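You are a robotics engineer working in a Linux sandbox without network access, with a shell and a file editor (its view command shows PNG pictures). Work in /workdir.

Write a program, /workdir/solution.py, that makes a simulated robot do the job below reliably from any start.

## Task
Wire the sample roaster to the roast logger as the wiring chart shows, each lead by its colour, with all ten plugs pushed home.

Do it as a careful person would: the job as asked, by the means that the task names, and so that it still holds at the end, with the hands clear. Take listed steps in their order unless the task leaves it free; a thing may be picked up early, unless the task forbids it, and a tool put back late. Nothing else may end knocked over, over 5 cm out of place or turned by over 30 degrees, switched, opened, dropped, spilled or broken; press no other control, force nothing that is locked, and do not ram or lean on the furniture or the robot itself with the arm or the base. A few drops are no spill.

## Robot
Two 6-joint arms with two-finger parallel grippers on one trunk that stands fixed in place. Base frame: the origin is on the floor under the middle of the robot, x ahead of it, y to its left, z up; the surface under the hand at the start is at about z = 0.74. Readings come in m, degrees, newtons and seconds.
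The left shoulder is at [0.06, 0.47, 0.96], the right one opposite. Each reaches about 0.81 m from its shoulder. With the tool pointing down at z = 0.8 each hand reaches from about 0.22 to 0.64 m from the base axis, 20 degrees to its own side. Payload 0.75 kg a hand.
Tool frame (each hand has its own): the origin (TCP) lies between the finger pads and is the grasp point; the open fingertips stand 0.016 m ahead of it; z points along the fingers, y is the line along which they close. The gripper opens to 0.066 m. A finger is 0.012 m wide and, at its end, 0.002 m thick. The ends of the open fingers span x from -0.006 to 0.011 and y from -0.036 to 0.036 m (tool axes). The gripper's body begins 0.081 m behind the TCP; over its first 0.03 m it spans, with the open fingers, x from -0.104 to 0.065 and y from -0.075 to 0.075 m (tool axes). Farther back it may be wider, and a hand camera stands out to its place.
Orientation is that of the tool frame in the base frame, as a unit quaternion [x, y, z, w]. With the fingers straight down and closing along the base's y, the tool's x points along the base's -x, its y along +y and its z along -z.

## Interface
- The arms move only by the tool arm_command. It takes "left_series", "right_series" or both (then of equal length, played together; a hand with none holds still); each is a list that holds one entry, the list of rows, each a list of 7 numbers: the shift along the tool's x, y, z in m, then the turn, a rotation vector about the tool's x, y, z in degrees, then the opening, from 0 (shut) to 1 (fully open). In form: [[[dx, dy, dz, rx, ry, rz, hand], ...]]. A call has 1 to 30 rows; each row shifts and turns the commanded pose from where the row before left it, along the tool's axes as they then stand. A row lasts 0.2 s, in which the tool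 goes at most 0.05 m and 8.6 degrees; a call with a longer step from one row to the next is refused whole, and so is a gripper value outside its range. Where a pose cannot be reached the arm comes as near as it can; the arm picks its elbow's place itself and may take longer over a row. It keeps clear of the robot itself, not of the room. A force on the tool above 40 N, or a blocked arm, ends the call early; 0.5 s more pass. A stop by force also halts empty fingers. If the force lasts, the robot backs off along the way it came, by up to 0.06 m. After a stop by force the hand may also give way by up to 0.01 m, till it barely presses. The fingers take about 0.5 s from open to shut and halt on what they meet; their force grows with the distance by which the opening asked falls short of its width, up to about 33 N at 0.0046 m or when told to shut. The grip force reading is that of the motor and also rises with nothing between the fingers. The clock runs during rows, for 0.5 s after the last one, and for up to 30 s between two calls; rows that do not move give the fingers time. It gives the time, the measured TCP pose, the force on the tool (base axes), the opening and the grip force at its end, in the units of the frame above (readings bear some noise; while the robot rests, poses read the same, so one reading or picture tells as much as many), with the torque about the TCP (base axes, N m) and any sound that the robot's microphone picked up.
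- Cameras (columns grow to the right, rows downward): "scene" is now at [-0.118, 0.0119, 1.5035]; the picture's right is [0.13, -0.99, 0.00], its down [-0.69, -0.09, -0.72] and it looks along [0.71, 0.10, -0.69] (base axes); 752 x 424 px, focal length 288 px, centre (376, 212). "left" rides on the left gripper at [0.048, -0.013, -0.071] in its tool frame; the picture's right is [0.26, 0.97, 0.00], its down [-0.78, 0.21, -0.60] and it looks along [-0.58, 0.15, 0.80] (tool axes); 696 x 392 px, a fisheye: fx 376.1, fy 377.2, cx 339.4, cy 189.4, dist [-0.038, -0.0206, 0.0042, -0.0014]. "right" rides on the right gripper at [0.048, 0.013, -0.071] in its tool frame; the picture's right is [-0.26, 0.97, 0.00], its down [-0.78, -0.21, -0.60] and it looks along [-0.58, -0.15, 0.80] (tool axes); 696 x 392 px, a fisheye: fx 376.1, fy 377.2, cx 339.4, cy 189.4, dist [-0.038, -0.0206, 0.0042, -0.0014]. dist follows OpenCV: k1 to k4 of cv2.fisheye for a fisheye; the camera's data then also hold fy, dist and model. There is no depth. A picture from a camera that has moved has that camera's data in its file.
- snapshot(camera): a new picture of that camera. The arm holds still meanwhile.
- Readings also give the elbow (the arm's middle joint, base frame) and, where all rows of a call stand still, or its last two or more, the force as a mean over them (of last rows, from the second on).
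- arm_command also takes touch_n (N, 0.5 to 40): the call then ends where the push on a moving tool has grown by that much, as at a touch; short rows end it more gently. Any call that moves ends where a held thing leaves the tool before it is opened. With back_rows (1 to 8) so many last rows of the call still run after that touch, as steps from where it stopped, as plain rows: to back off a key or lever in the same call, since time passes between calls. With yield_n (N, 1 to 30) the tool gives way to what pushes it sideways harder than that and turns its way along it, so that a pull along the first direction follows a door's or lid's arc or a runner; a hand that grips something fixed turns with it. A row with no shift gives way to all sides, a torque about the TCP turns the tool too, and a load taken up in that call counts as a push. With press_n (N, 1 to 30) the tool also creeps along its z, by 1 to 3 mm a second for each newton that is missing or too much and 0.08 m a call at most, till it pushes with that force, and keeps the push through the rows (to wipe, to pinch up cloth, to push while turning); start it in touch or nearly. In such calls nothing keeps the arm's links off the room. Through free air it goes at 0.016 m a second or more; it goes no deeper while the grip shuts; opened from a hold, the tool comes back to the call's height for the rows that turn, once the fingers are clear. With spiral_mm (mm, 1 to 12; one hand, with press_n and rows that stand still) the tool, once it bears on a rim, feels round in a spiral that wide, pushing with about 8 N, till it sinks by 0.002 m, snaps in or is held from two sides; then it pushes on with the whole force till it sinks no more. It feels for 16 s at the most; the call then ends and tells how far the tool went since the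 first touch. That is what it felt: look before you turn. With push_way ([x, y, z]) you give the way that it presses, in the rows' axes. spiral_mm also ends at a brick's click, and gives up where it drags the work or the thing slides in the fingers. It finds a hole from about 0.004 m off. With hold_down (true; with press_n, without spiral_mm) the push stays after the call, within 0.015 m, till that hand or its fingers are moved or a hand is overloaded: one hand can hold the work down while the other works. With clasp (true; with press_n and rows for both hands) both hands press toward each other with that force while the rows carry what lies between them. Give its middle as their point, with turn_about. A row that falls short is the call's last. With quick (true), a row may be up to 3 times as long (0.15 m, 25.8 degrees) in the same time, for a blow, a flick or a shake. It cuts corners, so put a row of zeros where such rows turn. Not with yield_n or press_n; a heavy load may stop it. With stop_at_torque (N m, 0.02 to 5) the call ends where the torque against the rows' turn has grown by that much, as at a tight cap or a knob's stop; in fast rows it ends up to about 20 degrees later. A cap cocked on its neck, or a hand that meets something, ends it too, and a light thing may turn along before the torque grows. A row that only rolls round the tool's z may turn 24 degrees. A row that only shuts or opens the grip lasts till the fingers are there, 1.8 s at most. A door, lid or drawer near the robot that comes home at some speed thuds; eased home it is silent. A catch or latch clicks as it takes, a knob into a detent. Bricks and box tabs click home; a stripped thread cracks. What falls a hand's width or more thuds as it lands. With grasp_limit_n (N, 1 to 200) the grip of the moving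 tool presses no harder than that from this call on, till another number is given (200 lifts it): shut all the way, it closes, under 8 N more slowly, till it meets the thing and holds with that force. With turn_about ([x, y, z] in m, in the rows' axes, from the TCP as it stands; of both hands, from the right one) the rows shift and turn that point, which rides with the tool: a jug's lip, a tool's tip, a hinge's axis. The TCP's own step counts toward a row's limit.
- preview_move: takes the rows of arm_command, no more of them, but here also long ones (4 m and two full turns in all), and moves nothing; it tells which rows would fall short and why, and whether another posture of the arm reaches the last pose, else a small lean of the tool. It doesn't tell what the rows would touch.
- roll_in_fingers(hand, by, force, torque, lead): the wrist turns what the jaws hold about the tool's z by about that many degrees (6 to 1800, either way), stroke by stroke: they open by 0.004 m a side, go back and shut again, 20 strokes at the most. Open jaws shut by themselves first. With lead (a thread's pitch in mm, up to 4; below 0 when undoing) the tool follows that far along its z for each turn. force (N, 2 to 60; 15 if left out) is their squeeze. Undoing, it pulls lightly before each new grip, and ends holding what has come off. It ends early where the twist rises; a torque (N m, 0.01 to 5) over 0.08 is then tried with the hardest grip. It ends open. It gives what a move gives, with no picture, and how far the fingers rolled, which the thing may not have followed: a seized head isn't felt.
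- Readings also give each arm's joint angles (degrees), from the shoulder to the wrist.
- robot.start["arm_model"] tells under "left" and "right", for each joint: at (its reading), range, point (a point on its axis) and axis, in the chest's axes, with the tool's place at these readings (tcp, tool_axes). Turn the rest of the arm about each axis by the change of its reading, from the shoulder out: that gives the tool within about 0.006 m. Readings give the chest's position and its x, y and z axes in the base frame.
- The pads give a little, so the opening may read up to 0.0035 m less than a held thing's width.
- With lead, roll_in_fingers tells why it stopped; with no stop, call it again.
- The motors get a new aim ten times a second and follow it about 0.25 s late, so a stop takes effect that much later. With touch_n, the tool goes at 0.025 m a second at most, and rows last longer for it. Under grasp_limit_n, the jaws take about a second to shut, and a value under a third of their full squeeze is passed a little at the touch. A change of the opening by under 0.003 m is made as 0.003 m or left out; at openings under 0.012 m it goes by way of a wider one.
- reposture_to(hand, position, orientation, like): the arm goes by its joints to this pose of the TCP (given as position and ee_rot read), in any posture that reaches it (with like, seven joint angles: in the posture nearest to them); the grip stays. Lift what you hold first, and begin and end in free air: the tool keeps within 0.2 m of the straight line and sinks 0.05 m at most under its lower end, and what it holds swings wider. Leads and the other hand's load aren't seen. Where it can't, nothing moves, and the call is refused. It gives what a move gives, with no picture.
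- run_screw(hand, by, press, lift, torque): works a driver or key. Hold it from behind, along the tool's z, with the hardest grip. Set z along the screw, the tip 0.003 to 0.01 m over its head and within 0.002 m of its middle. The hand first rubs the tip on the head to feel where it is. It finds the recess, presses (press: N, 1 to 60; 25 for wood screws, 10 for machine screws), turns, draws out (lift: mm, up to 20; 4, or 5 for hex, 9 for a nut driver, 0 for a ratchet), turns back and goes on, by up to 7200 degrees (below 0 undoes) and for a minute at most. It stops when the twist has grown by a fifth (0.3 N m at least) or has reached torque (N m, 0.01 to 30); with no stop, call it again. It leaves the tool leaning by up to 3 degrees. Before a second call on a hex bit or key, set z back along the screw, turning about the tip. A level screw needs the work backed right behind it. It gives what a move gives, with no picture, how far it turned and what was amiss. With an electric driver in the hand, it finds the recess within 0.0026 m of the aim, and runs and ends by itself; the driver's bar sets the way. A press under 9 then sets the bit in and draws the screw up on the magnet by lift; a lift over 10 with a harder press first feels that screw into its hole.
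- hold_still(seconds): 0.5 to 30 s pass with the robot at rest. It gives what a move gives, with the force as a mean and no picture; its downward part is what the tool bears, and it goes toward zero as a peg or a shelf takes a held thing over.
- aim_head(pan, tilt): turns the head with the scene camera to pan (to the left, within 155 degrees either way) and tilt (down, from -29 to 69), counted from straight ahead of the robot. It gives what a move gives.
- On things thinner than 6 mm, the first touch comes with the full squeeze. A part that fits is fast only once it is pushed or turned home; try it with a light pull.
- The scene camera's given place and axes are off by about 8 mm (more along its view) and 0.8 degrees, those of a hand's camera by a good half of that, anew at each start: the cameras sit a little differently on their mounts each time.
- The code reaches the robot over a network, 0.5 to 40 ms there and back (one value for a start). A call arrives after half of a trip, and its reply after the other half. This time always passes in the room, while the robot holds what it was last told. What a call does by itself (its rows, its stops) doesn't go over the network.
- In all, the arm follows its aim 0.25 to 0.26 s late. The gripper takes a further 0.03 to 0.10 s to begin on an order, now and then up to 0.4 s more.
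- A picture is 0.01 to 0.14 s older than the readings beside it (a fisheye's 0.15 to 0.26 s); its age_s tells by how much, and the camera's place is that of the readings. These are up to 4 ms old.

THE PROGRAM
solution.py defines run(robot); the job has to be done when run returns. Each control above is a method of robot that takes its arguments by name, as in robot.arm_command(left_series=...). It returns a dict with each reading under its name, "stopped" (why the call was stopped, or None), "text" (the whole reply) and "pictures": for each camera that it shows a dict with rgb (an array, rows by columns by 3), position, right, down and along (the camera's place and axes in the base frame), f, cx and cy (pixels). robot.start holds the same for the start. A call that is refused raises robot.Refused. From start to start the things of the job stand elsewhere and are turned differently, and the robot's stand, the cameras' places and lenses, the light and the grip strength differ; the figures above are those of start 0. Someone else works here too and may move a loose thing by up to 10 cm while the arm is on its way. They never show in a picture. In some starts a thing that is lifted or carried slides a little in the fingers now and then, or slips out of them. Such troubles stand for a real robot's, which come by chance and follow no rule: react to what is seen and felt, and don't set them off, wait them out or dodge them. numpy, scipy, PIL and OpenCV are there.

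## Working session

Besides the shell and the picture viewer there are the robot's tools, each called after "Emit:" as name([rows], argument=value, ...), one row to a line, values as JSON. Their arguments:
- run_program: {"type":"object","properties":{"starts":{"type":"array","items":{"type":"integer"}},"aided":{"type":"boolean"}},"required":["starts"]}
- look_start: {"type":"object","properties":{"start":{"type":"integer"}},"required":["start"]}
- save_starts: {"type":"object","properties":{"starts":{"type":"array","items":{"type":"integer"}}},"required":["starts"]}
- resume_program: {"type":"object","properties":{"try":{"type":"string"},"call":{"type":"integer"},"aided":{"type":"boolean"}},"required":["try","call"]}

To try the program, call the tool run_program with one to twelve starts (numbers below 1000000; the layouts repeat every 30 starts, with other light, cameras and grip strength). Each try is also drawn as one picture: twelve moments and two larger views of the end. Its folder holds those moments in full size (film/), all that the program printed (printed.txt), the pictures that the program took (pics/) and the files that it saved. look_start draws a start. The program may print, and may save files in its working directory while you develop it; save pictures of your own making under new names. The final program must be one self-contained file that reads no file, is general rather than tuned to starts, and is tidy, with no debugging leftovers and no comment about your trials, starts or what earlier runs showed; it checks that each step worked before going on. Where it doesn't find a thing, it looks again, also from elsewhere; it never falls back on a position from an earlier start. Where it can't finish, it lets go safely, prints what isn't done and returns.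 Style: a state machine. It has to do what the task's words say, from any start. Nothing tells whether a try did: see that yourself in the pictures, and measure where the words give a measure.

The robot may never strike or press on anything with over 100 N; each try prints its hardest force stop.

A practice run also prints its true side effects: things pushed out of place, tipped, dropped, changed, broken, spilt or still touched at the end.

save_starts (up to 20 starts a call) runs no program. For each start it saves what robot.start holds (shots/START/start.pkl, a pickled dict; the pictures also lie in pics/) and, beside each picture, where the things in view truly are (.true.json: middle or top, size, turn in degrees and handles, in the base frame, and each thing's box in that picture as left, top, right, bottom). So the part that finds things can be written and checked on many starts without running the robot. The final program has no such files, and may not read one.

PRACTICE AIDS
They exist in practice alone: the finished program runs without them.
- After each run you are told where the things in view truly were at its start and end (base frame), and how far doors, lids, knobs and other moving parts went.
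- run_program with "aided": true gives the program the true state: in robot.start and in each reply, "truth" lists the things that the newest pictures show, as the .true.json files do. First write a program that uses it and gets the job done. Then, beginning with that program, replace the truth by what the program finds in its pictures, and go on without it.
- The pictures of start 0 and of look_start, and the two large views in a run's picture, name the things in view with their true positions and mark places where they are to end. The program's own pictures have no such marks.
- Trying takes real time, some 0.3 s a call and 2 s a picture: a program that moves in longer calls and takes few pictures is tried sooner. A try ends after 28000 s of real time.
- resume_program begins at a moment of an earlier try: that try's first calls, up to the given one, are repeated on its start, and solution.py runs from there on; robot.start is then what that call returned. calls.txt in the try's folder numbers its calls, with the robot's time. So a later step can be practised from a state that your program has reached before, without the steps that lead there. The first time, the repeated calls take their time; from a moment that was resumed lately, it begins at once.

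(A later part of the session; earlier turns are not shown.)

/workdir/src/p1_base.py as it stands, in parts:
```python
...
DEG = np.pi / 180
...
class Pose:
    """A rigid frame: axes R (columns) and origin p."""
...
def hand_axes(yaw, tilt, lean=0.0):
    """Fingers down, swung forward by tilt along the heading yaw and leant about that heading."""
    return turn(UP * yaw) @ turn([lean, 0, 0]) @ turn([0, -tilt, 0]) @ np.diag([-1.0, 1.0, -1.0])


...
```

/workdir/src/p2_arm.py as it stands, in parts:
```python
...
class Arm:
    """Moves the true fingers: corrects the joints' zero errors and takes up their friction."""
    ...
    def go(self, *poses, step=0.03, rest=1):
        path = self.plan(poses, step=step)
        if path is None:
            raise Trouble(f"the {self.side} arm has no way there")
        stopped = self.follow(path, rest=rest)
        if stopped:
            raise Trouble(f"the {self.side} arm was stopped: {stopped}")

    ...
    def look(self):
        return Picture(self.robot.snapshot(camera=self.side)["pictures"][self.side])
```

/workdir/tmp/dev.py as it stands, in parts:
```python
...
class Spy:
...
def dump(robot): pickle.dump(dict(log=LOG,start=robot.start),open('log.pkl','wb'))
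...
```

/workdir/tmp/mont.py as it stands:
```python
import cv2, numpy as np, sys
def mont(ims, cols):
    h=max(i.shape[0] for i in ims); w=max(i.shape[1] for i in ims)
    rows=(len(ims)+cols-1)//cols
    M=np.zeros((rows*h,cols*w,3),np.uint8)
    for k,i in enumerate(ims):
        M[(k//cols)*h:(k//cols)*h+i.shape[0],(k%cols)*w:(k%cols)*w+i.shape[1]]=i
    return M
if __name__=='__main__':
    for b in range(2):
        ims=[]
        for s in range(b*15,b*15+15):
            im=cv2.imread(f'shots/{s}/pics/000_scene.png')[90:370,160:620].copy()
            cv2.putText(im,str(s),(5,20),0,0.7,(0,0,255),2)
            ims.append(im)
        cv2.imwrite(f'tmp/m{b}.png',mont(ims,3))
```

Emit:
run_program(starts=[0], aided=true)

```text
start 0: the program ran to its end; ended at 24 s after 17 calls; force stops 1, the hardest at 41 N; side effects: none; picture: runs/013_start0/film.png
truly, at the start (base frame, m): yellow lead middle [0.346, 0.24, 0.743]; yellow plug middle [0.366, 0.542, 0.747], turned -4.0 degrees; yellow plug middle [0.326, -0.063, 0.747], turned -4.0 degrees; green lead middle [0.491, 0.148, 0.743]; green plug middle [0.513, 0.45, 0.747], turned -4.0 degrees; green plug middle [0.471, -0.154, 0.747], turned 1.0 degrees; white lead middle [0.294, 0.078, 0.743]; white plug middle [0.288, 0.377, 0.747], turned -3.0 degrees; white plug middle [0.301, -0.221, 0.747], turned -1.0 degrees; blue lead middle [0.289, 0.075, 0.744]; blue plug middle [0.33, 0.371, 0.747], turned -8.0 degrees; blue plug middle [0.246, -0.221, 0.747], turned -7.0 degrees; red lead middle [0.451, 0.22, 0.743]; red plug middle [0.413, 0.519, 0.747], turned 7.0 degrees; red plug middle [0.492, -0.078, 0.747], turned 11.0 degrees
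truly, at the end (base frame, m): yellow lead middle [0.346, 0.24, 0.743]; yellow plug middle [0.366, 0.542, 0.747], turned -4.0 degrees; yellow plug middle [0.326, -0.063, 0.747], turned -4.0 degrees; green lead middle [0.491, 0.148, 0.743]; green plug middle [0.513, 0.45, 0.747], turned -4.0 degrees; green plug middle [0.471, -0.154, 0.747], turned 1.0 degrees; white lead middle [0.294, 0.078, 0.743]; white plug middle [0.288, 0.377, 0.747], turned -3.0 degrees; white plug middle [0.301, -0.221, 0.747], turned -1.0 degrees; blue lead middle [0.289, 0.075, 0.744]; blue plug middle [0.33, 0.371, 0.747], turned -8.0 degrees; blue plug middle [0.246, -0.221, 0.747], turned -7.0 degrees; red lead middle [0.451, 0.22, 0.743]; red plug middle [0.413, 0.519, 0.747], turned 7.0 degrees; red plug middle [0.492, -0.078, 0.747], turned 11.0 degrees; new ring burr middle [0.376, -0.45, 0.751], turned -90.0 degrees
near h [519.09 -99.59 797.13] F [-8.5 -8.5  2.8] M [ 0.16 -0.16  0.19] lead [-0.09  0.6  -0.41 -0.39 -0.04 -0.12]
touch h [ 519.14 -100.96  794.48] F [-8.4 -9.6  2.9] M [ 0.09 -0.12  0.09] lead [-0.12  0.85 -0.87 -0.4   0.38  0.16]
touch h [ 521.62 -100.6   793.85] F [-8.8 -8.7  2.7] M [ 0.09 -0.09  0.09] lead [-0.14  0.67 -0.64 -0.09  0.33 -0.08]
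touch h [523.43 -99.06 794.14] F [-12.4 -10.1   4.6] M [ 0.16 -0.17  0.08] lead [-0.28  0.69 -0.47 -0.19  0.09 -0.06]
touch h [523.56 -98.81 793.94] F [-15.5 -14.7   7.2] M [ 0.01 -0.1   0.1 ] lead [-0.4   0.78 -0.53 -0.77 -0.41  0.22]
push h [523.99 -98.57 793.75] F [-14.52  -9.61   8.97] M [-0.19  0.33 -0.28] lead [-0.72  0.42 -0.2  -1.38 -1.13  0.25]
push h [524.01 -98.68 793.77] F [-20.07 -14.23   9.35] M [ 0.15  0.09 -0.04] lead [-1.07  0.27 -0.32 -1.61 -1.48  0.24]
push h [524.11 -98.68 793.67] F [-20.37 -12.95   8.15] M [ 0.12  0.23 -0.16] lead [-1.39  0.14 -0.5  -1.91 -1.68  0.25]
push h [524.21 -98.78 793.67] F [-18.07  -9.46   9.43] M [-0.16  0.42 -0.32] lead [-1.7   0.03 -0.71 -2.2  -1.88  0.26]
push h [524.2  -98.75 793.67] F [-22.88 -12.9    7.74] M [ 0.09  0.32 -0.2 ] lead [-2.03 -0.01 -1.08 -2.34 -1.88 -0.03]
push h [524.31 -98.83 793.59] F [-26.89 -15.47   8.47] M [ 0.    0.46 -0.31] lead [-2.39 -0.14 -1.3  -2.4  -2.09 -0.1 ]
push h [524.4  -98.83 793.49] F [-24.36 -10.64   8.3 ] M [-0.24  0.56 -0.38] lead [-2.7  -0.26 -1.5  -2.7  -2.25  0.04]
push h [524.5  -98.93 793.48] F [-29.06 -14.01   8.5 ] M [-0.12  0.61 -0.43] lead [-3.01 -0.37 -1.71 -3.   -2.45  0.05]
```

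```bash
cd /workdir; cat > tmp/e7.py <<'EOF'
def run(robot):
    robot=Spy(robot)
    L,R=Arm(robot,'left'),Arm(robot,'right')
    for a in (L,R):
        a.go(Pose(hand_axes(0,0),[0.25,0.5 if a is L else -0.42,1.03]))
    robot.snapshot(camera='scene')
    for a in (L,R):
        a.go(Pose(hand_axes(0,10*DEG),[0.36,a.sign*0.18+0.05,0.95])); a.look()
    dump(robot)
EOF
cat src/p1_base.py src/p2_arm.py tmp/dev.py tmp/e7.py > solution.py
python - <<'EOF'
import pickle,numpy as np
for s in range(30):
    d=pickle.load(open(f'/workdir/shots/{s}/start.pkl','rb'))
    print(s,d['head pan, tilt'],d['left_position'],d['right_position'],d['chest position'])
EOF
```

```text
0 [7.6, 43.9] [0.3422, 0.2404, 1.0411] [0.3513, -0.0286, 1.0113] [0.0, 0.0003, 0.96]
1 [6.5, 47.7] [0.2869, 0.0287, 1.0443] [0.4088, -0.2904, 1.0519] [0.0001, -0.0, 0.9601]
2 [-1.1, 52.7] [0.382, 0.1669, 0.9886] [0.3305, -0.1231, 1.0388] [0.0, -0.0001, 0.96]
3 [-6.2, 52.8] [0.3435, 0.2375, 1.0692] [0.3335, -0.1117, 1.02] [-0.0001, 0.0, 0.96]
4 [-3.4, 44.2] [0.286, 0.2088, 1.1133] [0.3439, -0.0767, 0.9877] [0.0, 0.0, 0.96]
5 [11.9, 48.0] [0.3751, 0.1826, 0.9888] [0.332, -0.1178, 1.0157] [0.0, -0.0, 0.9599]
6 [-5.1, 59.2] [0.3173, 0.1565, 1.0297] [0.3263, -0.1339, 1.0345] [-0.0002, -0.0001, 0.9599]
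7 [5.3, 43.2] [0.329, 0.1281, 1.0098] [0.2666, -0.1115, 1.0721] [0.0001, -0.0001, 0.9603]
8 [13.6, 52.3] [0.3054, 0.1789, 1.0722] [0.3356, -0.1057, 0.9887] [0.0001, -0.0, 0.9601]
9 [16.3, 58.5] [0.3231, 0.1433, 1.0292] [0.2756, -0.0861, 1.0758] [0.0001, 0.0001, 0.96]
10 [16.1, 51.6] [0.3972, 0.3426, 1.0868] [0.2879, -0.0208, 1.0646] [0.0001, -0.0, 0.9599]
11 [15.2, 48.6] [0.3803, 0.3172, 1.0806] [0.3491, -0.0437, 0.9875] [0.0, 0.0, 0.9599]
12 [-6.6, 51.0] [0.3682, 0.1969, 1.041] [0.3208, -0.1462, 1.0124] [0.0002, 0.0, 0.9598]
13 [-12.6, 56.0] [0.3034, 0.1817, 1.1134] [0.3366, -0.1024, 0.9883] [-0.0001, -0.0, 0.9598]
14 [-2.9, 40.5] [0.3268, 0.2613, 1.0993] [0.2826, -0.0572, 1.0501] [0.0002, -0.0002, 0.96]
15 [-9.4, 60.4] [0.2799, 0.0685, 1.0458] [0.3255, -0.1352, 1.0304] [0.0002, 0.0, 0.9599]
16 [-14.6, 55.4] [0.2689, 0.1063, 1.0716] [0.3811, -0.1686, 0.9884] [0.0002, -0.0002, 0.96]
17 [-9.0, 50.3] [0.3323, 0.1182, 1.053] [0.3162, -0.1576, 1.0795] [0.0, 0.0, 0.9599]
18 [-8.3, 46.7] [0.3045, 0.18, 1.0931] [0.3348, -0.11, 1.0247] [-0.0001, -0.0, 0.9599]
19 [-2.1, 54.2] [0.3286, 0.1291, 0.9886] [0.3314, -0.1184, 0.9887] [-0.0, -0.0002, 0.9599]
20 [11.0, 46.5] [0.3722, 0.1888, 1.0251] [0.3222, -0.144, 1.0554] [-0.0001, 0.0002, 0.9601]
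21 [-14.3, 50.7] [0.3254, 0.1363, 1.0367] [0.2683, -0.107, 1.0834] [-0.0002, -0.0, 0.9601]
22 [5.4, 58.8] [0.3126, 0.1657, 1.0874] [0.3366, -0.105, 0.9881] [0.0001, -0.0, 0.96]
23 [1.0, 58.3] [0.3921, 0.3641, 1.0532] [0.3492, -0.043, 0.9871] [-0.0001, -0.0001, 0.96]
24 [-3.8, 51.0] [0.2739, 0.092, 1.0664] [0.3133, -0.1636, 1.1069] [-0.0002, -0.0001, 0.9601]
25 [1.6, 54.6] [0.3422, 0.0845, 0.9879] [0.2891, -0.2035, 1.107] [-0.0002, -0.0002, 0.9601]
26 [-4.3, 54.6] [0.2638, 0.1172, 1.0716] [0.2618, -0.1224, 1.0833] [0.0001, 0.0002, 0.96]
27 [1.2, 58.8] [0.2649, 0.1163, 1.0651] [0.3174, -0.1528, 1.0451] [-0.0001, 0.0001, 0.96]
28 [-6.2, 48.5] [0.41, 0.357, 1.0903] [0.2842, -0.0494, 1.0678] [-0.0002, -0.0, 0.9601]
29 [12.8, 66.4] [0.3469, 0.0603, 1.0147] [0.3557, -0.3018, 1.0551] [0.0001, 0.0, 0.96]
```

```bash
cd /workdir; sed -i "s/    robot.snapshot(camera='scene')/    robot.aim_head(pan=3,tilt=50); robot.snapshot(camera='scene')/" tmp/e7.py; cat src/p1_base.py src/p2_arm.py tmp/dev.py tmp/e7.py > solution.py
```

```text
(no output)
```

Emit:
run_program(starts=[1,3,5,8,10,13,16,19,22,24,27,29], aided=true)

```text
start 1: the program ran to its end; ended at 13 s after 8 calls; force stops 0; side effects: none; picture: runs/014_start1/film.png
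truly, at the start (base frame, m): yellow lead middle [0.361, 0.034, 0.743]; yellow plug middle [0.356, 0.337, 0.747], turned 1.0 degrees; yellow plug middle [0.367, -0.269, 0.747], turned 1.0 degrees; green lead middle [0.408, -0.168, 0.743]; green plug middle [0.376, 0.133, 0.747], turned 6.0 degrees; green plug middle [0.44, -0.469, 0.747], turned 6.0 degrees; white lead middle [0.305, -0.062, 0.743]; white plug middle [0.32, 0.24, 0.747], turned -3.0 degrees; white plug middle [0.29, -0.365, 0.747], turned -3.0 degrees; blue lead middle [0.257, 0.01, 0.743]; blue plug middle [0.277, 0.31, 0.747], turned -4.0 degrees; blue plug middle [0.238, -0.29, 0.747], turned -4.0 degrees; red lead middle [0.45, -0.119, 0.743]; red plug middle [0.412, 0.179, 0.747], turned 7.0 degrees; red plug middle [0.487, -0.417, 0.747], turned 7.0 degrees
truly, at the end (base frame, m): yellow lead middle [0.361, 0.034, 0.743]; yellow plug middle [0.356, 0.337, 0.747], turned 1.0 degrees; yellow plug middle [0.367, -0.269, 0.747], turned 1.0 degrees; green lead middle [0.408, -0.168, 0.743]; green plug middle [0.376, 0.133, 0.747], turned 6.0 degrees; green plug middle [0.44, -0.469, 0.747], turned 6.0 degrees; white lead middle [0.305, -0.062, 0.743]; white plug middle [0.32, 0.24, 0.747], turned -3.0 degrees; white plug middle [0.29, -0.365, 0.747], turned -3.0 degrees; blue lead middle [0.257, 0.01, 0.743]; blue plug middle [0.277, 0.31, 0.747], turned -4.0 degrees; blue plug middle [0.238, -0.29, 0.747], turned -4.0 degrees; red lead middle [0.45, -0.119, 0.743]; red plug middle [0.412, 0.179, 0.747], turned 7.0 degrees; red plug middle [0.487, -0.417, 0.747], turned 7.0 degrees

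start 3: the program ran to its end; ended at 13 s after 8 calls; force stops 0; side effects: none; picture: runs/014_start3/film.png
truly, at the start (base frame, m): yellow lead middle [0.393, -0.002, 0.743]; yellow plug middle [0.331, 0.289, 0.747], turned 13.0 degrees; yellow plug middle [0.469, -0.29, 0.747], turned 3.0 degrees; green lead middle [0.473, 0.105, 0.743]; green plug middle [0.437, 0.405, 0.747], turned 5.0 degrees; green plug middle [0.52, -0.195, 0.747], turned 12.0 degrees; white lead middle [0.434, -0.002, 0.743]; white plug middle [0.476, 0.298, 0.747], turned -7.0 degrees; white plug middle [0.395, -0.302, 0.747], turned -7.0 degrees; blue lead middle [0.265, 0.077, 0.743]; blue plug middle [0.289, 0.377, 0.747], turned -5.0 degrees; blue plug middle [0.24, -0.222, 0.747], turned -5.0 degrees; red lead middle [0.463, 0.01, 0.744]; red plug middle [0.391, 0.302, 0.747], turned 13.0 degrees; red plug middle [0.529, -0.282, 0.747], turned 17.0 degrees
truly, at the end (base frame, m): yellow lead middle [0.393, -0.002, 0.743]; yellow plug middle [0.331, 0.289, 0.747], turned 13.0 degrees; yellow plug middle [0.469, -0.29, 0.747], turned 3.0 degrees; green lead middle [0.473, 0.105, 0.743]; green plug middle [0.437, 0.405, 0.747], turned 5.0 degrees; green plug middle [0.52, -0.195, 0.747], turned 12.0 degrees; white lead middle [0.434, -0.002, 0.743]; white plug middle [0.476, 0.298, 0.747], turned -7.0 degrees; white plug middle [0.395, -0.302, 0.747], turned -7.0 degrees; blue lead middle [0.265, 0.077, 0.743]; blue plug middle [0.289, 0.377, 0.747], turned -5.0 degrees; blue plug middle [0.24, -0.222, 0.747], turned -5.0 degrees; red lead middle [0.463, 0.01, 0.744]; red plug middle [0.391, 0.302, 0.747], turned 13.0 degrees; red plug middle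 [0.529, -0.282, 0.747], turned 17.0 degrees; new ring burr middle [0.376, -0.5, 0.751], turned -90.0 degrees

start 5: the program ran to its end; ended at 13 s after 8 calls; force stops 0; side effects: none; picture: runs/014_start5/film.png
truly, at the start (base frame, m): yellow lead middle [0.339, -0.041, 0.743]; yellow plug middle [0.316, 0.262, 0.747], turned 4.0 degrees; yellow plug middle [0.362, -0.343, 0.747], turned 4.0 degrees; green lead middle [0.442, -0.069, 0.743]; green plug middle [0.422, 0.234, 0.747], turned 4.0 degrees; green plug middle [0.463, -0.371, 0.747], turned 4.0 degrees; white lead middle [0.389, -0.041, 0.743]; white plug middle [0.375, 0.262, 0.747], turned 3.0 degrees; white plug middle [0.403, -0.344, 0.747], turned 3.0 degrees; blue lead middle [0.294, 0.108, 0.743]; blue plug middle [0.257, 0.406, 0.747], turned 7.0 degrees; blue plug middle [0.331, -0.191, 0.747], turned 7.0 degrees; red lead middle [0.486, 0.114, 0.743]; red plug middle [0.484, 0.415, 0.747], turned 0.0 degrees; red plug middle [0.488, -0.187, 0.747], turned 0.0 degrees
truly, at the end (base frame, m): yellow lead middle [0.339, -0.041, 0.743]; yellow plug middle [0.316, 0.262, 0.747], turned 4.0 degrees; yellow plug middle [0.362, -0.343, 0.747], turned 4.0 degrees; green lead middle [0.442, -0.069, 0.743]; green plug middle [0.422, 0.234, 0.747], turned 4.0 degrees; green plug middle [0.463, -0.371, 0.747], turned 4.0 degrees; white lead middle [0.389, -0.041, 0.743]; white plug middle [0.375, 0.262, 0.747], turned 3.0 degrees; white plug middle [0.403, -0.344, 0.747], turned 3.0 degrees; blue lead middle [0.294, 0.108, 0.743]; blue plug middle [0.257, 0.406, 0.747], turned 7.0 degrees; blue plug middle [0.331, -0.191, 0.747], turned 7.0 degrees; red lead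 middle [0.486, 0.114, 0.743]; red plug middle [0.484, 0.415, 0.747], turned 0.0 degrees; red plug middle [0.488, -0.187, 0.747], turned 0.0 degrees

start 8: the program ran to its end; ended at 13 s after 8 calls; force stops 0; side effects: none; picture: runs/014_start8/film.png
truly, at the start (base frame, m): yellow lead middle [0.311, 0.002, 0.743]; yellow plug middle [0.303, 0.298, 0.747], turned -7.0 degrees; yellow plug middle [0.323, -0.294, 0.747], turned -7.0 degrees; green lead middle [0.474, 0.116, 0.743]; green plug middle [0.48, 0.417, 0.747], turned -5.0 degrees; green plug middle [0.475, -0.183, 0.747], turned -9.0 degrees; white lead middle [0.449, -0.059, 0.744]; white plug middle [0.507, 0.238, 0.747], turned -15.0 degrees; white plug middle [0.42, -0.36, 0.747], turned -3.0 degrees; blue lead middle [0.346, 0.162, 0.744]; blue plug middle [0.396, 0.457, 0.747], turned -10.0 degrees; blue plug middle [0.272, -0.128, 0.747], turned -11.0 degrees; red lead middle [0.439, -0.029, 0.743]; red plug middle [0.423, 0.27, 0.747], turned 3.0 degrees; red plug middle [0.459, -0.327, 0.747], turned 2.0 degrees
truly, at the end (base frame, m): yellow lead middle [0.311, 0.002, 0.743]; yellow plug middle [0.303, 0.298, 0.747], turned -7.0 degrees; yellow plug middle [0.323, -0.294, 0.747], turned -7.0 degrees; green lead middle [0.474, 0.116, 0.743]; green plug middle [0.48, 0.417, 0.747], turned -5.0 degrees; green plug middle [0.475, -0.183, 0.747], turned -9.0 degrees; white lead middle [0.449, -0.059, 0.744]; white plug middle [0.507, 0.238, 0.747], turned -15.0 degrees; white plug middle [0.42, -0.36, 0.747], turned -3.0 degrees; blue lead middle [0.346, 0.162, 0.744]; blue plug middle [0.396, 0.457, 0.747], turned -10.0 degrees; blue plug middle [0.272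, -0.128, 0.747], turned -11.0 degrees; red lead middle [0.439, -0.029, 0.743]; red plug middle [0.423, 0.27, 0.747], turned 3.0 degrees; red plug middle [0.459, -0.327, 0.747], turned 2.0 degrees

start 10: the program ran to its end; ended at 13 s after 8 calls; force stops 0; side effects: none; picture: runs/014_start10/film.png
truly, at the start (base frame, m): yellow lead middle [0.292, 0.069, 0.743]; yellow plug middle [0.319, 0.371, 0.747], turned -6.0 degrees; yellow plug middle [0.261, -0.232, 0.747], turned -14.0 degrees; green lead middle [0.395, 0.03, 0.744]; green plug middle [0.424, 0.315, 0.747], turned 23.0 degrees; green plug middle [0.338, -0.259, 0.747], turned -9.0 degrees; white lead middle [0.464, 0.006, 0.743]; white plug middle [0.503, 0.306, 0.747], turned -7.0 degrees; white plug middle [0.425, -0.295, 0.747], turned -7.0 degrees; blue lead middle [0.25, 0.136, 0.743]; blue plug middle [0.243, 0.437, 0.747], turned 2.0 degrees; blue plug middle [0.256, -0.165, 0.747], turned 0.0 degrees; red lead middle [0.394, 0.102, 0.743]; red plug middle [0.381, 0.399, 0.747], turned 3.0 degrees; red plug middle [0.406, -0.195, 0.747], turned -2.0 degrees
truly, at the end (base frame, m): yellow lead middle [0.292, 0.069, 0.743]; yellow plug middle [0.319, 0.371, 0.747], turned -6.0 degrees; yellow plug middle [0.261, -0.232, 0.747], turned -14.0 degrees; green lead middle [0.395, 0.03, 0.744]; green plug middle [0.424, 0.315, 0.747], turned 23.0 degrees; green plug middle [0.338, -0.259, 0.747], turned -9.0 degrees; white lead middle [0.464, 0.006, 0.743]; white plug middle [0.503, 0.306, 0.747], turned -7.0 degrees; white plug middle [0.425, -0.295, 0.747], turned -7.0 degrees; blue lead middle [0.25, 0.136, 0.743]; blue plug middle [0.243, 0.437, 0.747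], turned 2.0 degrees; blue plug middle [0.256, -0.165, 0.747], turned 0.0 degrees; red lead middle [0.394, 0.102, 0.743]; red plug middle [0.381, 0.399, 0.747], turned 3.0 degrees; red plug middle [0.406, -0.195, 0.747], turned -2.0 degrees; new ring burr middle [0.376, -0.45, 0.751], turned -90.0 degrees

start 13: the program ran to its end; ended at 14 s after 8 calls; force stops 0; side effects: none; picture: runs/014_start13/film.png
truly, at the start (base frame, m): yellow lead middle [0.302, -0.051, 0.743]; yellow plug middle [0.281, 0.252, 0.747], turned 4.0 degrees; yellow plug middle [0.323, -0.353, 0.747], turned 4.0 degrees; green lead middle [0.499, 0.127, 0.743]; green plug middle [0.547, 0.426, 0.747], turned -9.0 degrees; green plug middle [0.449, -0.171, 0.747], turned -12.0 degrees; white lead middle [0.462, -0.077, 0.743]; white plug middle [0.457, 0.226, 0.747], turned 1.0 degrees; white plug middle [0.464, -0.379, 0.747], turned 1.0 degrees; blue lead middle [0.279, 0.074, 0.744]; blue plug middle [0.329, 0.358, 0.747], turned -4.0 degrees; blue plug middle [0.271, -0.2, 0.747], turned 30.0 degrees; red lead middle [0.372, -0.035, 0.743]; red plug middle [0.333, 0.263, 0.747], turned 7.0 degrees; red plug middle [0.411, -0.333, 0.747], turned 7.0 degrees
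truly, at the end (base frame, m): yellow lead middle [0.302, -0.051, 0.743]; yellow plug middle [0.281, 0.252, 0.747], turned 4.0 degrees; yellow plug middle [0.323, -0.353, 0.747], turned 4.0 degrees; green lead middle [0.499, 0.127, 0.743]; green plug middle [0.547, 0.426, 0.747], turned -9.0 degrees; green plug middle [0.449, -0.171, 0.747], turned -12.0 degrees; white lead middle [0.462, -0.077, 0.743]; white plug middle [0.457, 0.226, 0.747], turned 1.0 degrees; white plug middle [0.464, -0.379, 0.747], turned 1.0 degrees; blue lead middle [0.279, 0.074, 0.744]; blue plug middle [0.329, 0.358, 0.747], turned -4.0 degrees; blue plug middle [0.271, -0.2, 0.747], turned 30.0 degrees; red lead middle [0.372, -0.035, 0.743]; red plug middle [0.333, 0.263, 0.747], turned 7.0 degrees; red plug middle [0.411, -0.333, 0.747], turned 7.0 degrees

start 16: the program ran to its end; ended at 14 s after 8 calls; force stops 0; side effects: none; picture: runs/014_start16/film.png
truly, at the start (base frame, m): yellow lead middle [0.381, 0.114, 0.743]; yellow plug middle [0.393, 0.417, 0.747], turned -2.0 degrees; yellow plug middle [0.369, -0.188, 0.747], turned -2.0 degrees; green lead middle [0.474, -0.065, 0.743]; green plug middle [0.453, 0.238, 0.747], turned 4.0 degrees; green plug middle [0.495, -0.367, 0.747], turned 4.0 degrees; white lead middle [0.477, 0.15, 0.743]; white plug middle [0.46, 0.453, 0.747], turned 3.0 degrees; white plug middle [0.495, -0.152, 0.747], turned 3.0 degrees; blue lead middle [0.25, -0.021, 0.743]; blue plug middle [0.242, 0.28, 0.747], turned 2.0 degrees; blue plug middle [0.259, -0.322, 0.747], turned 2.0 degrees; red lead middle [0.345, -0.039, 0.743]; red plug middle [0.378, 0.26, 0.747], turned -6.0 degrees; red plug middle [0.312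, -0.338, 0.747], turned -6.0 degrees
truly, at the end (base frame, m): yellow lead middle [0.381, 0.114, 0.743]; yellow plug middle [0.393, 0.417, 0.747], turned -2.0 degrees; yellow plug middle [0.369, -0.188, 0.747], turned -2.0 degrees; green lead middle [0.474, -0.065, 0.743]; green plug middle [0.453, 0.238, 0.747], turned 4.0 degrees; green plug middle [0.495, -0.367, 0.747], turned 4.0 degrees; white lead middle [0.477, 0.15, 0.743]; white plug middle [0.46, 0.453, 0.747], turned 3.0 degrees; white plug middle [0.495, -0.152, 0.747], turned 3.0 degrees; blue lead middle [0.25, -0.021, 0.743]; blue plug middle [0.242, 0.28, 0.747], turned 2.0 degrees; blue plug middle [0.259, -0.322, 0.747], turned 2.0 degrees; red lead middle [0.345, -0.039, 0.743]; red plug middle [0.378, 0.26, 0.747], turned -6.0 degrees; red plug middle [0.312, -0.338, 0.747], turned -6.0 degrees

start 19: the program ran to its end; ended at 13 s after 8 calls; force stops 0; side effects: none; picture: runs/014_start19/film.png
truly, at the start (base frame, m): yellow lead middle [0.308, 0.01, 0.743]; yellow plug middle [0.315, 0.313, 0.747], turned -1.0 degrees; yellow plug middle [0.301, -0.293, 0.747], turned -1.0 degrees; green lead middle [0.462, 0.108, 0.743]; green plug middle [0.432, 0.409, 0.747], turned 6.0 degrees; green plug middle [0.492, -0.194, 0.747], turned 6.0 degrees; white lead middle [0.419, -0.093, 0.743]; white plug middle [0.361, 0.205, 0.747], turned 12.0 degrees; white plug middle [0.481, -0.389, 0.747], turned 19.0 degrees; blue lead middle [0.249, 0.028, 0.743]; blue plug middle [0.258, 0.328, 0.747], turned -2.0 degrees; blue plug middle [0.239, -0.273, 0.747], turned -2.0 degrees; red lead middle [0.446, -0.017, 0.743]; red plug middle [0.417, 0.282, 0.747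], turned 5.0 degrees; red plug middle [0.477, -0.316, 0.747], turned 7.0 degrees
truly, at the end (base frame, m): yellow lead middle [0.308, 0.01, 0.743]; yellow plug middle [0.315, 0.313, 0.747], turned -1.0 degrees; yellow plug middle [0.301, -0.293, 0.747], turned -1.0 degrees; green lead middle [0.462, 0.108, 0.743]; green plug middle [0.432, 0.409, 0.747], turned 6.0 degrees; green plug middle [0.492, -0.194, 0.747], turned 6.0 degrees; white lead middle [0.419, -0.093, 0.743]; white plug middle [0.361, 0.205, 0.747], turned 12.0 degrees; white plug middle [0.481, -0.389, 0.747], turned 19.0 degrees; blue lead middle [0.249, 0.028, 0.743]; blue plug middle [0.258, 0.328, 0.747], turned -2.0 degrees; blue plug middle [0.239, -0.273, 0.747], turned -2.0 degrees; red lead middle [0.446, -0.017, 0.743]; red plug middle [0.417, 0.282, 0.747], turned 5.0 degrees; red plug middle [0.477, -0.316, 0.747], turned 7.0 degrees

start 22: the program ran to its end; ended at 13 s after 8 calls; force stops 0; side effects: none; picture: runs/014_start22/film.png
truly, at the start (base frame, m): yellow lead middle [0.406, 0.22, 0.743]; yellow plug middle [0.395, 0.522, 0.747], turned 3.0 degrees; yellow plug middle [0.418, -0.082, 0.747], turned 1.0 degrees; green lead middle [0.516, 0.172, 0.743]; green plug middle [0.531, 0.475, 0.747], turned -3.0 degrees; green plug middle [0.502, -0.131, 0.747], turned -3.0 degrees; white lead middle [0.359, 0.049, 0.743]; white plug middle [0.367, 0.352, 0.747], turned -2.0 degrees; white plug middle [0.351, -0.254, 0.747], turned -2.0 degrees; blue lead middle [0.262, 0.118, 0.743]; blue plug middle [0.234, 0.418, 0.747], turned 5.0 degrees; blue plug middle [0.29, -0.181, 0.747], turned 5.0 degrees; red lead middle [0.399, 0.133,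 0.744]; red plug middle [0.43, 0.416, 0.747], turned 18.0 degrees; red plug middle [0.386, -0.16, 0.747], turned 3.0 degrees
truly, at the end (base frame, m): yellow lead middle [0.406, 0.22, 0.743]; yellow plug middle [0.395, 0.522, 0.747], turned 3.0 degrees; yellow plug middle [0.418, -0.082, 0.747], turned 1.0 degrees; green lead middle [0.516, 0.172, 0.743]; green plug middle [0.531, 0.475, 0.747], turned -3.0 degrees; green plug middle [0.502, -0.131, 0.747], turned -3.0 degrees; white lead middle [0.359, 0.049, 0.743]; white plug middle [0.367, 0.352, 0.747], turned -2.0 degrees; white plug middle [0.351, -0.254, 0.747], turned -2.0 degrees; blue lead middle [0.262, 0.118, 0.743]; blue plug middle [0.234, 0.418, 0.747], turned 5.0 degrees; blue plug middle [0.29, -0.181, 0.747], turned 5.0 degrees; red lead middle [0.399, 0.133, 0.744]; red plug middle [0.43, 0.416, 0.747], turned 18.0 degrees; red plug middle [0.386, -0.16, 0.747], turned 3.0 degrees; new ring burr middle [0.376, -0.5, 0.751], turned -90.0 degrees

start 24: the program ran to its end; ended at 14 s after 8 calls; force stops 0; side effects: none; picture: runs/014_start24/film.png
truly, at the start (base frame, m): yellow lead middle [0.445, -0.131, 0.743]; yellow plug middle [0.422, 0.161, 0.747], turned 24.0 degrees; yellow plug middle [0.416, -0.431, 0.747], turned -7.0 degrees; green lead middle [0.485, 0.049, 0.743]; green plug middle [0.463, 0.35, 0.747], turned 4.0 degrees; green plug middle [0.505, -0.254, 0.747], turned 4.0 degrees; white lead middle [0.415, -0.026, 0.744]; white plug middle [0.361, 0.265, 0.747], turned -3.0 degrees; white plug middle [0.481, -0.315, 0.747], turned -2.0 degrees; blue lead middle [0.287, -0.042, 0.743]; blue plug middle [0.28, 0.259, 0.747], turned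 1.0 degrees; blue plug middle [0.293, -0.343, 0.747], turned 1.0 degrees; red lead middle [0.399, -0.039, 0.743]; red plug middle [0.419, 0.252, 0.747], turned 12.0 degrees; red plug middle [0.39, -0.336, 0.747], turned -2.0 degrees
truly, at the end (base frame, m): yellow lead middle [0.445, -0.131, 0.743]; yellow plug middle [0.422, 0.161, 0.747], turned 24.0 degrees; yellow plug middle [0.416, -0.431, 0.747], turned -7.0 degrees; green lead middle [0.485, 0.049, 0.743]; green plug middle [0.463, 0.35, 0.747], turned 4.0 degrees; green plug middle [0.505, -0.254, 0.747], turned 4.0 degrees; white lead middle [0.415, -0.026, 0.744]; white plug middle [0.361, 0.265, 0.747], turned -3.0 degrees; white plug middle [0.481, -0.315, 0.747], turned -2.0 degrees; blue lead middle [0.287, -0.042, 0.743]; blue plug middle [0.28, 0.259, 0.747], turned 1.0 degrees; blue plug middle [0.293, -0.343, 0.747], turned 1.0 degrees; red lead middle [0.399, -0.039, 0.743]; red plug middle [0.419, 0.252, 0.747], turned 12.0 degrees; red plug middle [0.39, -0.336, 0.747], turned -2.0 degrees

start 27: the program ran to its end; ended at 13 s after 8 calls; force stops 0; side effects: none; picture: runs/014_start27/film.png
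truly, at the start (base frame, m): yellow lead middle [0.357, -0.041, 0.743]; yellow plug middle [0.302, 0.257, 0.747], turned 11.0 degrees; yellow plug middle [0.412, -0.339, 0.747], turned 10.0 degrees; green lead middle [0.448, 0.097, 0.744]; green plug middle [0.454, 0.4, 0.747], turned 1.0 degrees; green plug middle [0.424, -0.205, 0.747], turned -7.0 degrees; white lead middle [0.285, -0.021, 0.743]; white plug middle [0.235, 0.278, 0.747], turned 10.0 degrees; white plug middle [0.336, -0.32, 0.747], turned 10.0 degrees; blue lead middle [0.307, 0.038, 0.744]; blue plug middle [0.334, 0.337, 0.747], turned -5.0 degrees; blue plug middle [0.279, -0.261, 0.747], turned -3.0 degrees; red lead middle [0.451, -0.068, 0.743]; red plug middle [0.458, 0.232, 0.75], turned -8.0 degrees; red plug middle [0.459, -0.368, 0.747], turned -1.0 degrees
truly, at the end (base frame, m): yellow lead middle [0.357, -0.041, 0.743]; yellow plug middle [0.302, 0.257, 0.747], turned 11.0 degrees; yellow plug middle [0.412, -0.339, 0.747], turned 10.0 degrees; green lead middle [0.448, 0.097, 0.744]; green plug middle [0.454, 0.4, 0.747], turned 1.0 degrees; green plug middle [0.424, -0.205, 0.747], turned -7.0 degrees; white lead middle [0.285, -0.021, 0.743]; white plug middle [0.235, 0.278, 0.747], turned 10.0 degrees; white plug middle [0.336, -0.32, 0.747], turned 10.0 degrees; blue lead middle [0.307, 0.038, 0.744]; blue plug middle [0.334, 0.337, 0.747], turned -5.0 degrees; blue plug middle [0.279, -0.261, 0.747], turned -3.0 degrees; red lead middle [0.451, -0.068, 0.743]; red plug middle [0.458, 0.232, 0.75], turned -8.0 degrees; red plug middle [0.459, -0.368, 0.747], turned -1.0 degrees

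start 29: the program ran to its end; ended at 13 s after 8 calls; force stops 0; side effects: none; picture: runs/014_start29/film.png
truly, at the start (base frame, m): yellow lead middle [0.417, 0.061, 0.743]; yellow plug middle [0.36, 0.358, 0.747], turned 11.0 degrees; yellow plug middle [0.475, -0.237, 0.747], turned 11.0 degrees; green lead middle [0.501, -0.16, 0.743]; green plug middle [0.495, 0.143, 0.747], turned 1.0 degrees; green plug middle [0.508, -0.463, 0.747], turned 1.0 degrees; white lead middle [0.314, -0.121, 0.743]; white plug middle [0.289, 0.181, 0.747], turned 2.0 degrees; white plug middle [0.346, -0.421, 0.747], turned 7.0 degrees; blue lead middle [0.283, -0.009, 0.743]; blue plug middle [0.268, 0.288, 0.747], turned 1.0 degrees; blue plug middle [0.299, -0.306, 0.747], turned 11.0 degrees; red lead middle [0.404, -0.057, 0.743]; red plug middle [0.333, 0.236, 0.747], turned 14.0 degrees; red plug middle [0.475, -0.349, 0.747], turned 14.0 degrees
truly, at the end (base frame, m): yellow lead middle [0.417, 0.061, 0.743]; yellow plug middle [0.36, 0.358, 0.747], turned 11.0 degrees; yellow plug middle [0.475, -0.237, 0.747], turned 11.0 degrees; green lead middle [0.501, -0.16, 0.743]; green plug middle [0.495, 0.143, 0.747], turned 1.0 degrees; green plug middle [0.508, -0.463, 0.747], turned 1.0 degrees; white lead middle [0.314, -0.121, 0.743]; white plug middle [0.289, 0.181, 0.747], turned 2.0 degrees; white plug middle [0.346, -0.421, 0.747], turned 7.0 degrees; blue lead middle [0.283, -0.009, 0.743]; blue plug middle [0.268, 0.288, 0.747], turned 1.0 degrees; blue plug middle [0.299, -0.306, 0.747], turned 11.0 degrees; red lead middle [0.404, -0.057, 0.743]; red plug middle [0.333, 0.236, 0.747], turned 14.0 degrees; red plug middle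 [0.475, -0.349, 0.747], turned 14.0 degrees
```

```bash
cd /workdir; python - <<'EOF'
import sys,pickle,cv2,numpy as np
sys.path.insert(0,'tmp')
from mont import mont
S=[1,3,5,8,10,13,16,19,22,24,27,29]
ims=[];h=[]
for s in S:
    L=pickle.load(open(f'runs/014_start{s}/log.pkl','rb'))['log']
    im=np.ascontiguousarray(L[0]['pic']['rgb'][60:330,180:580,::-1]); im=cv2.resize(im,None,fx=1.4,fy=1.4); cv2.putText(im,str(s),(5,20),0,0.7,(0,0,255),2); ims.append(im)
    for l in L[1:]:
        im=cv2.resize(np.ascontiguousarray(l['pic']['rgb'][::-1,::-1,::-1]),None,fx=0.65,fy=0.65,interpolation=cv2.INTER_AREA); cv2.putText(im,str(s),(5,20),0,0.7,(0,0,255),2); h.append(im)
cv2.imwrite('tmp/a.png',mont(ims,3)); cv2.imwrite('tmp/b.png',mont(h,4))
EOF
```

```text
(no output)
```

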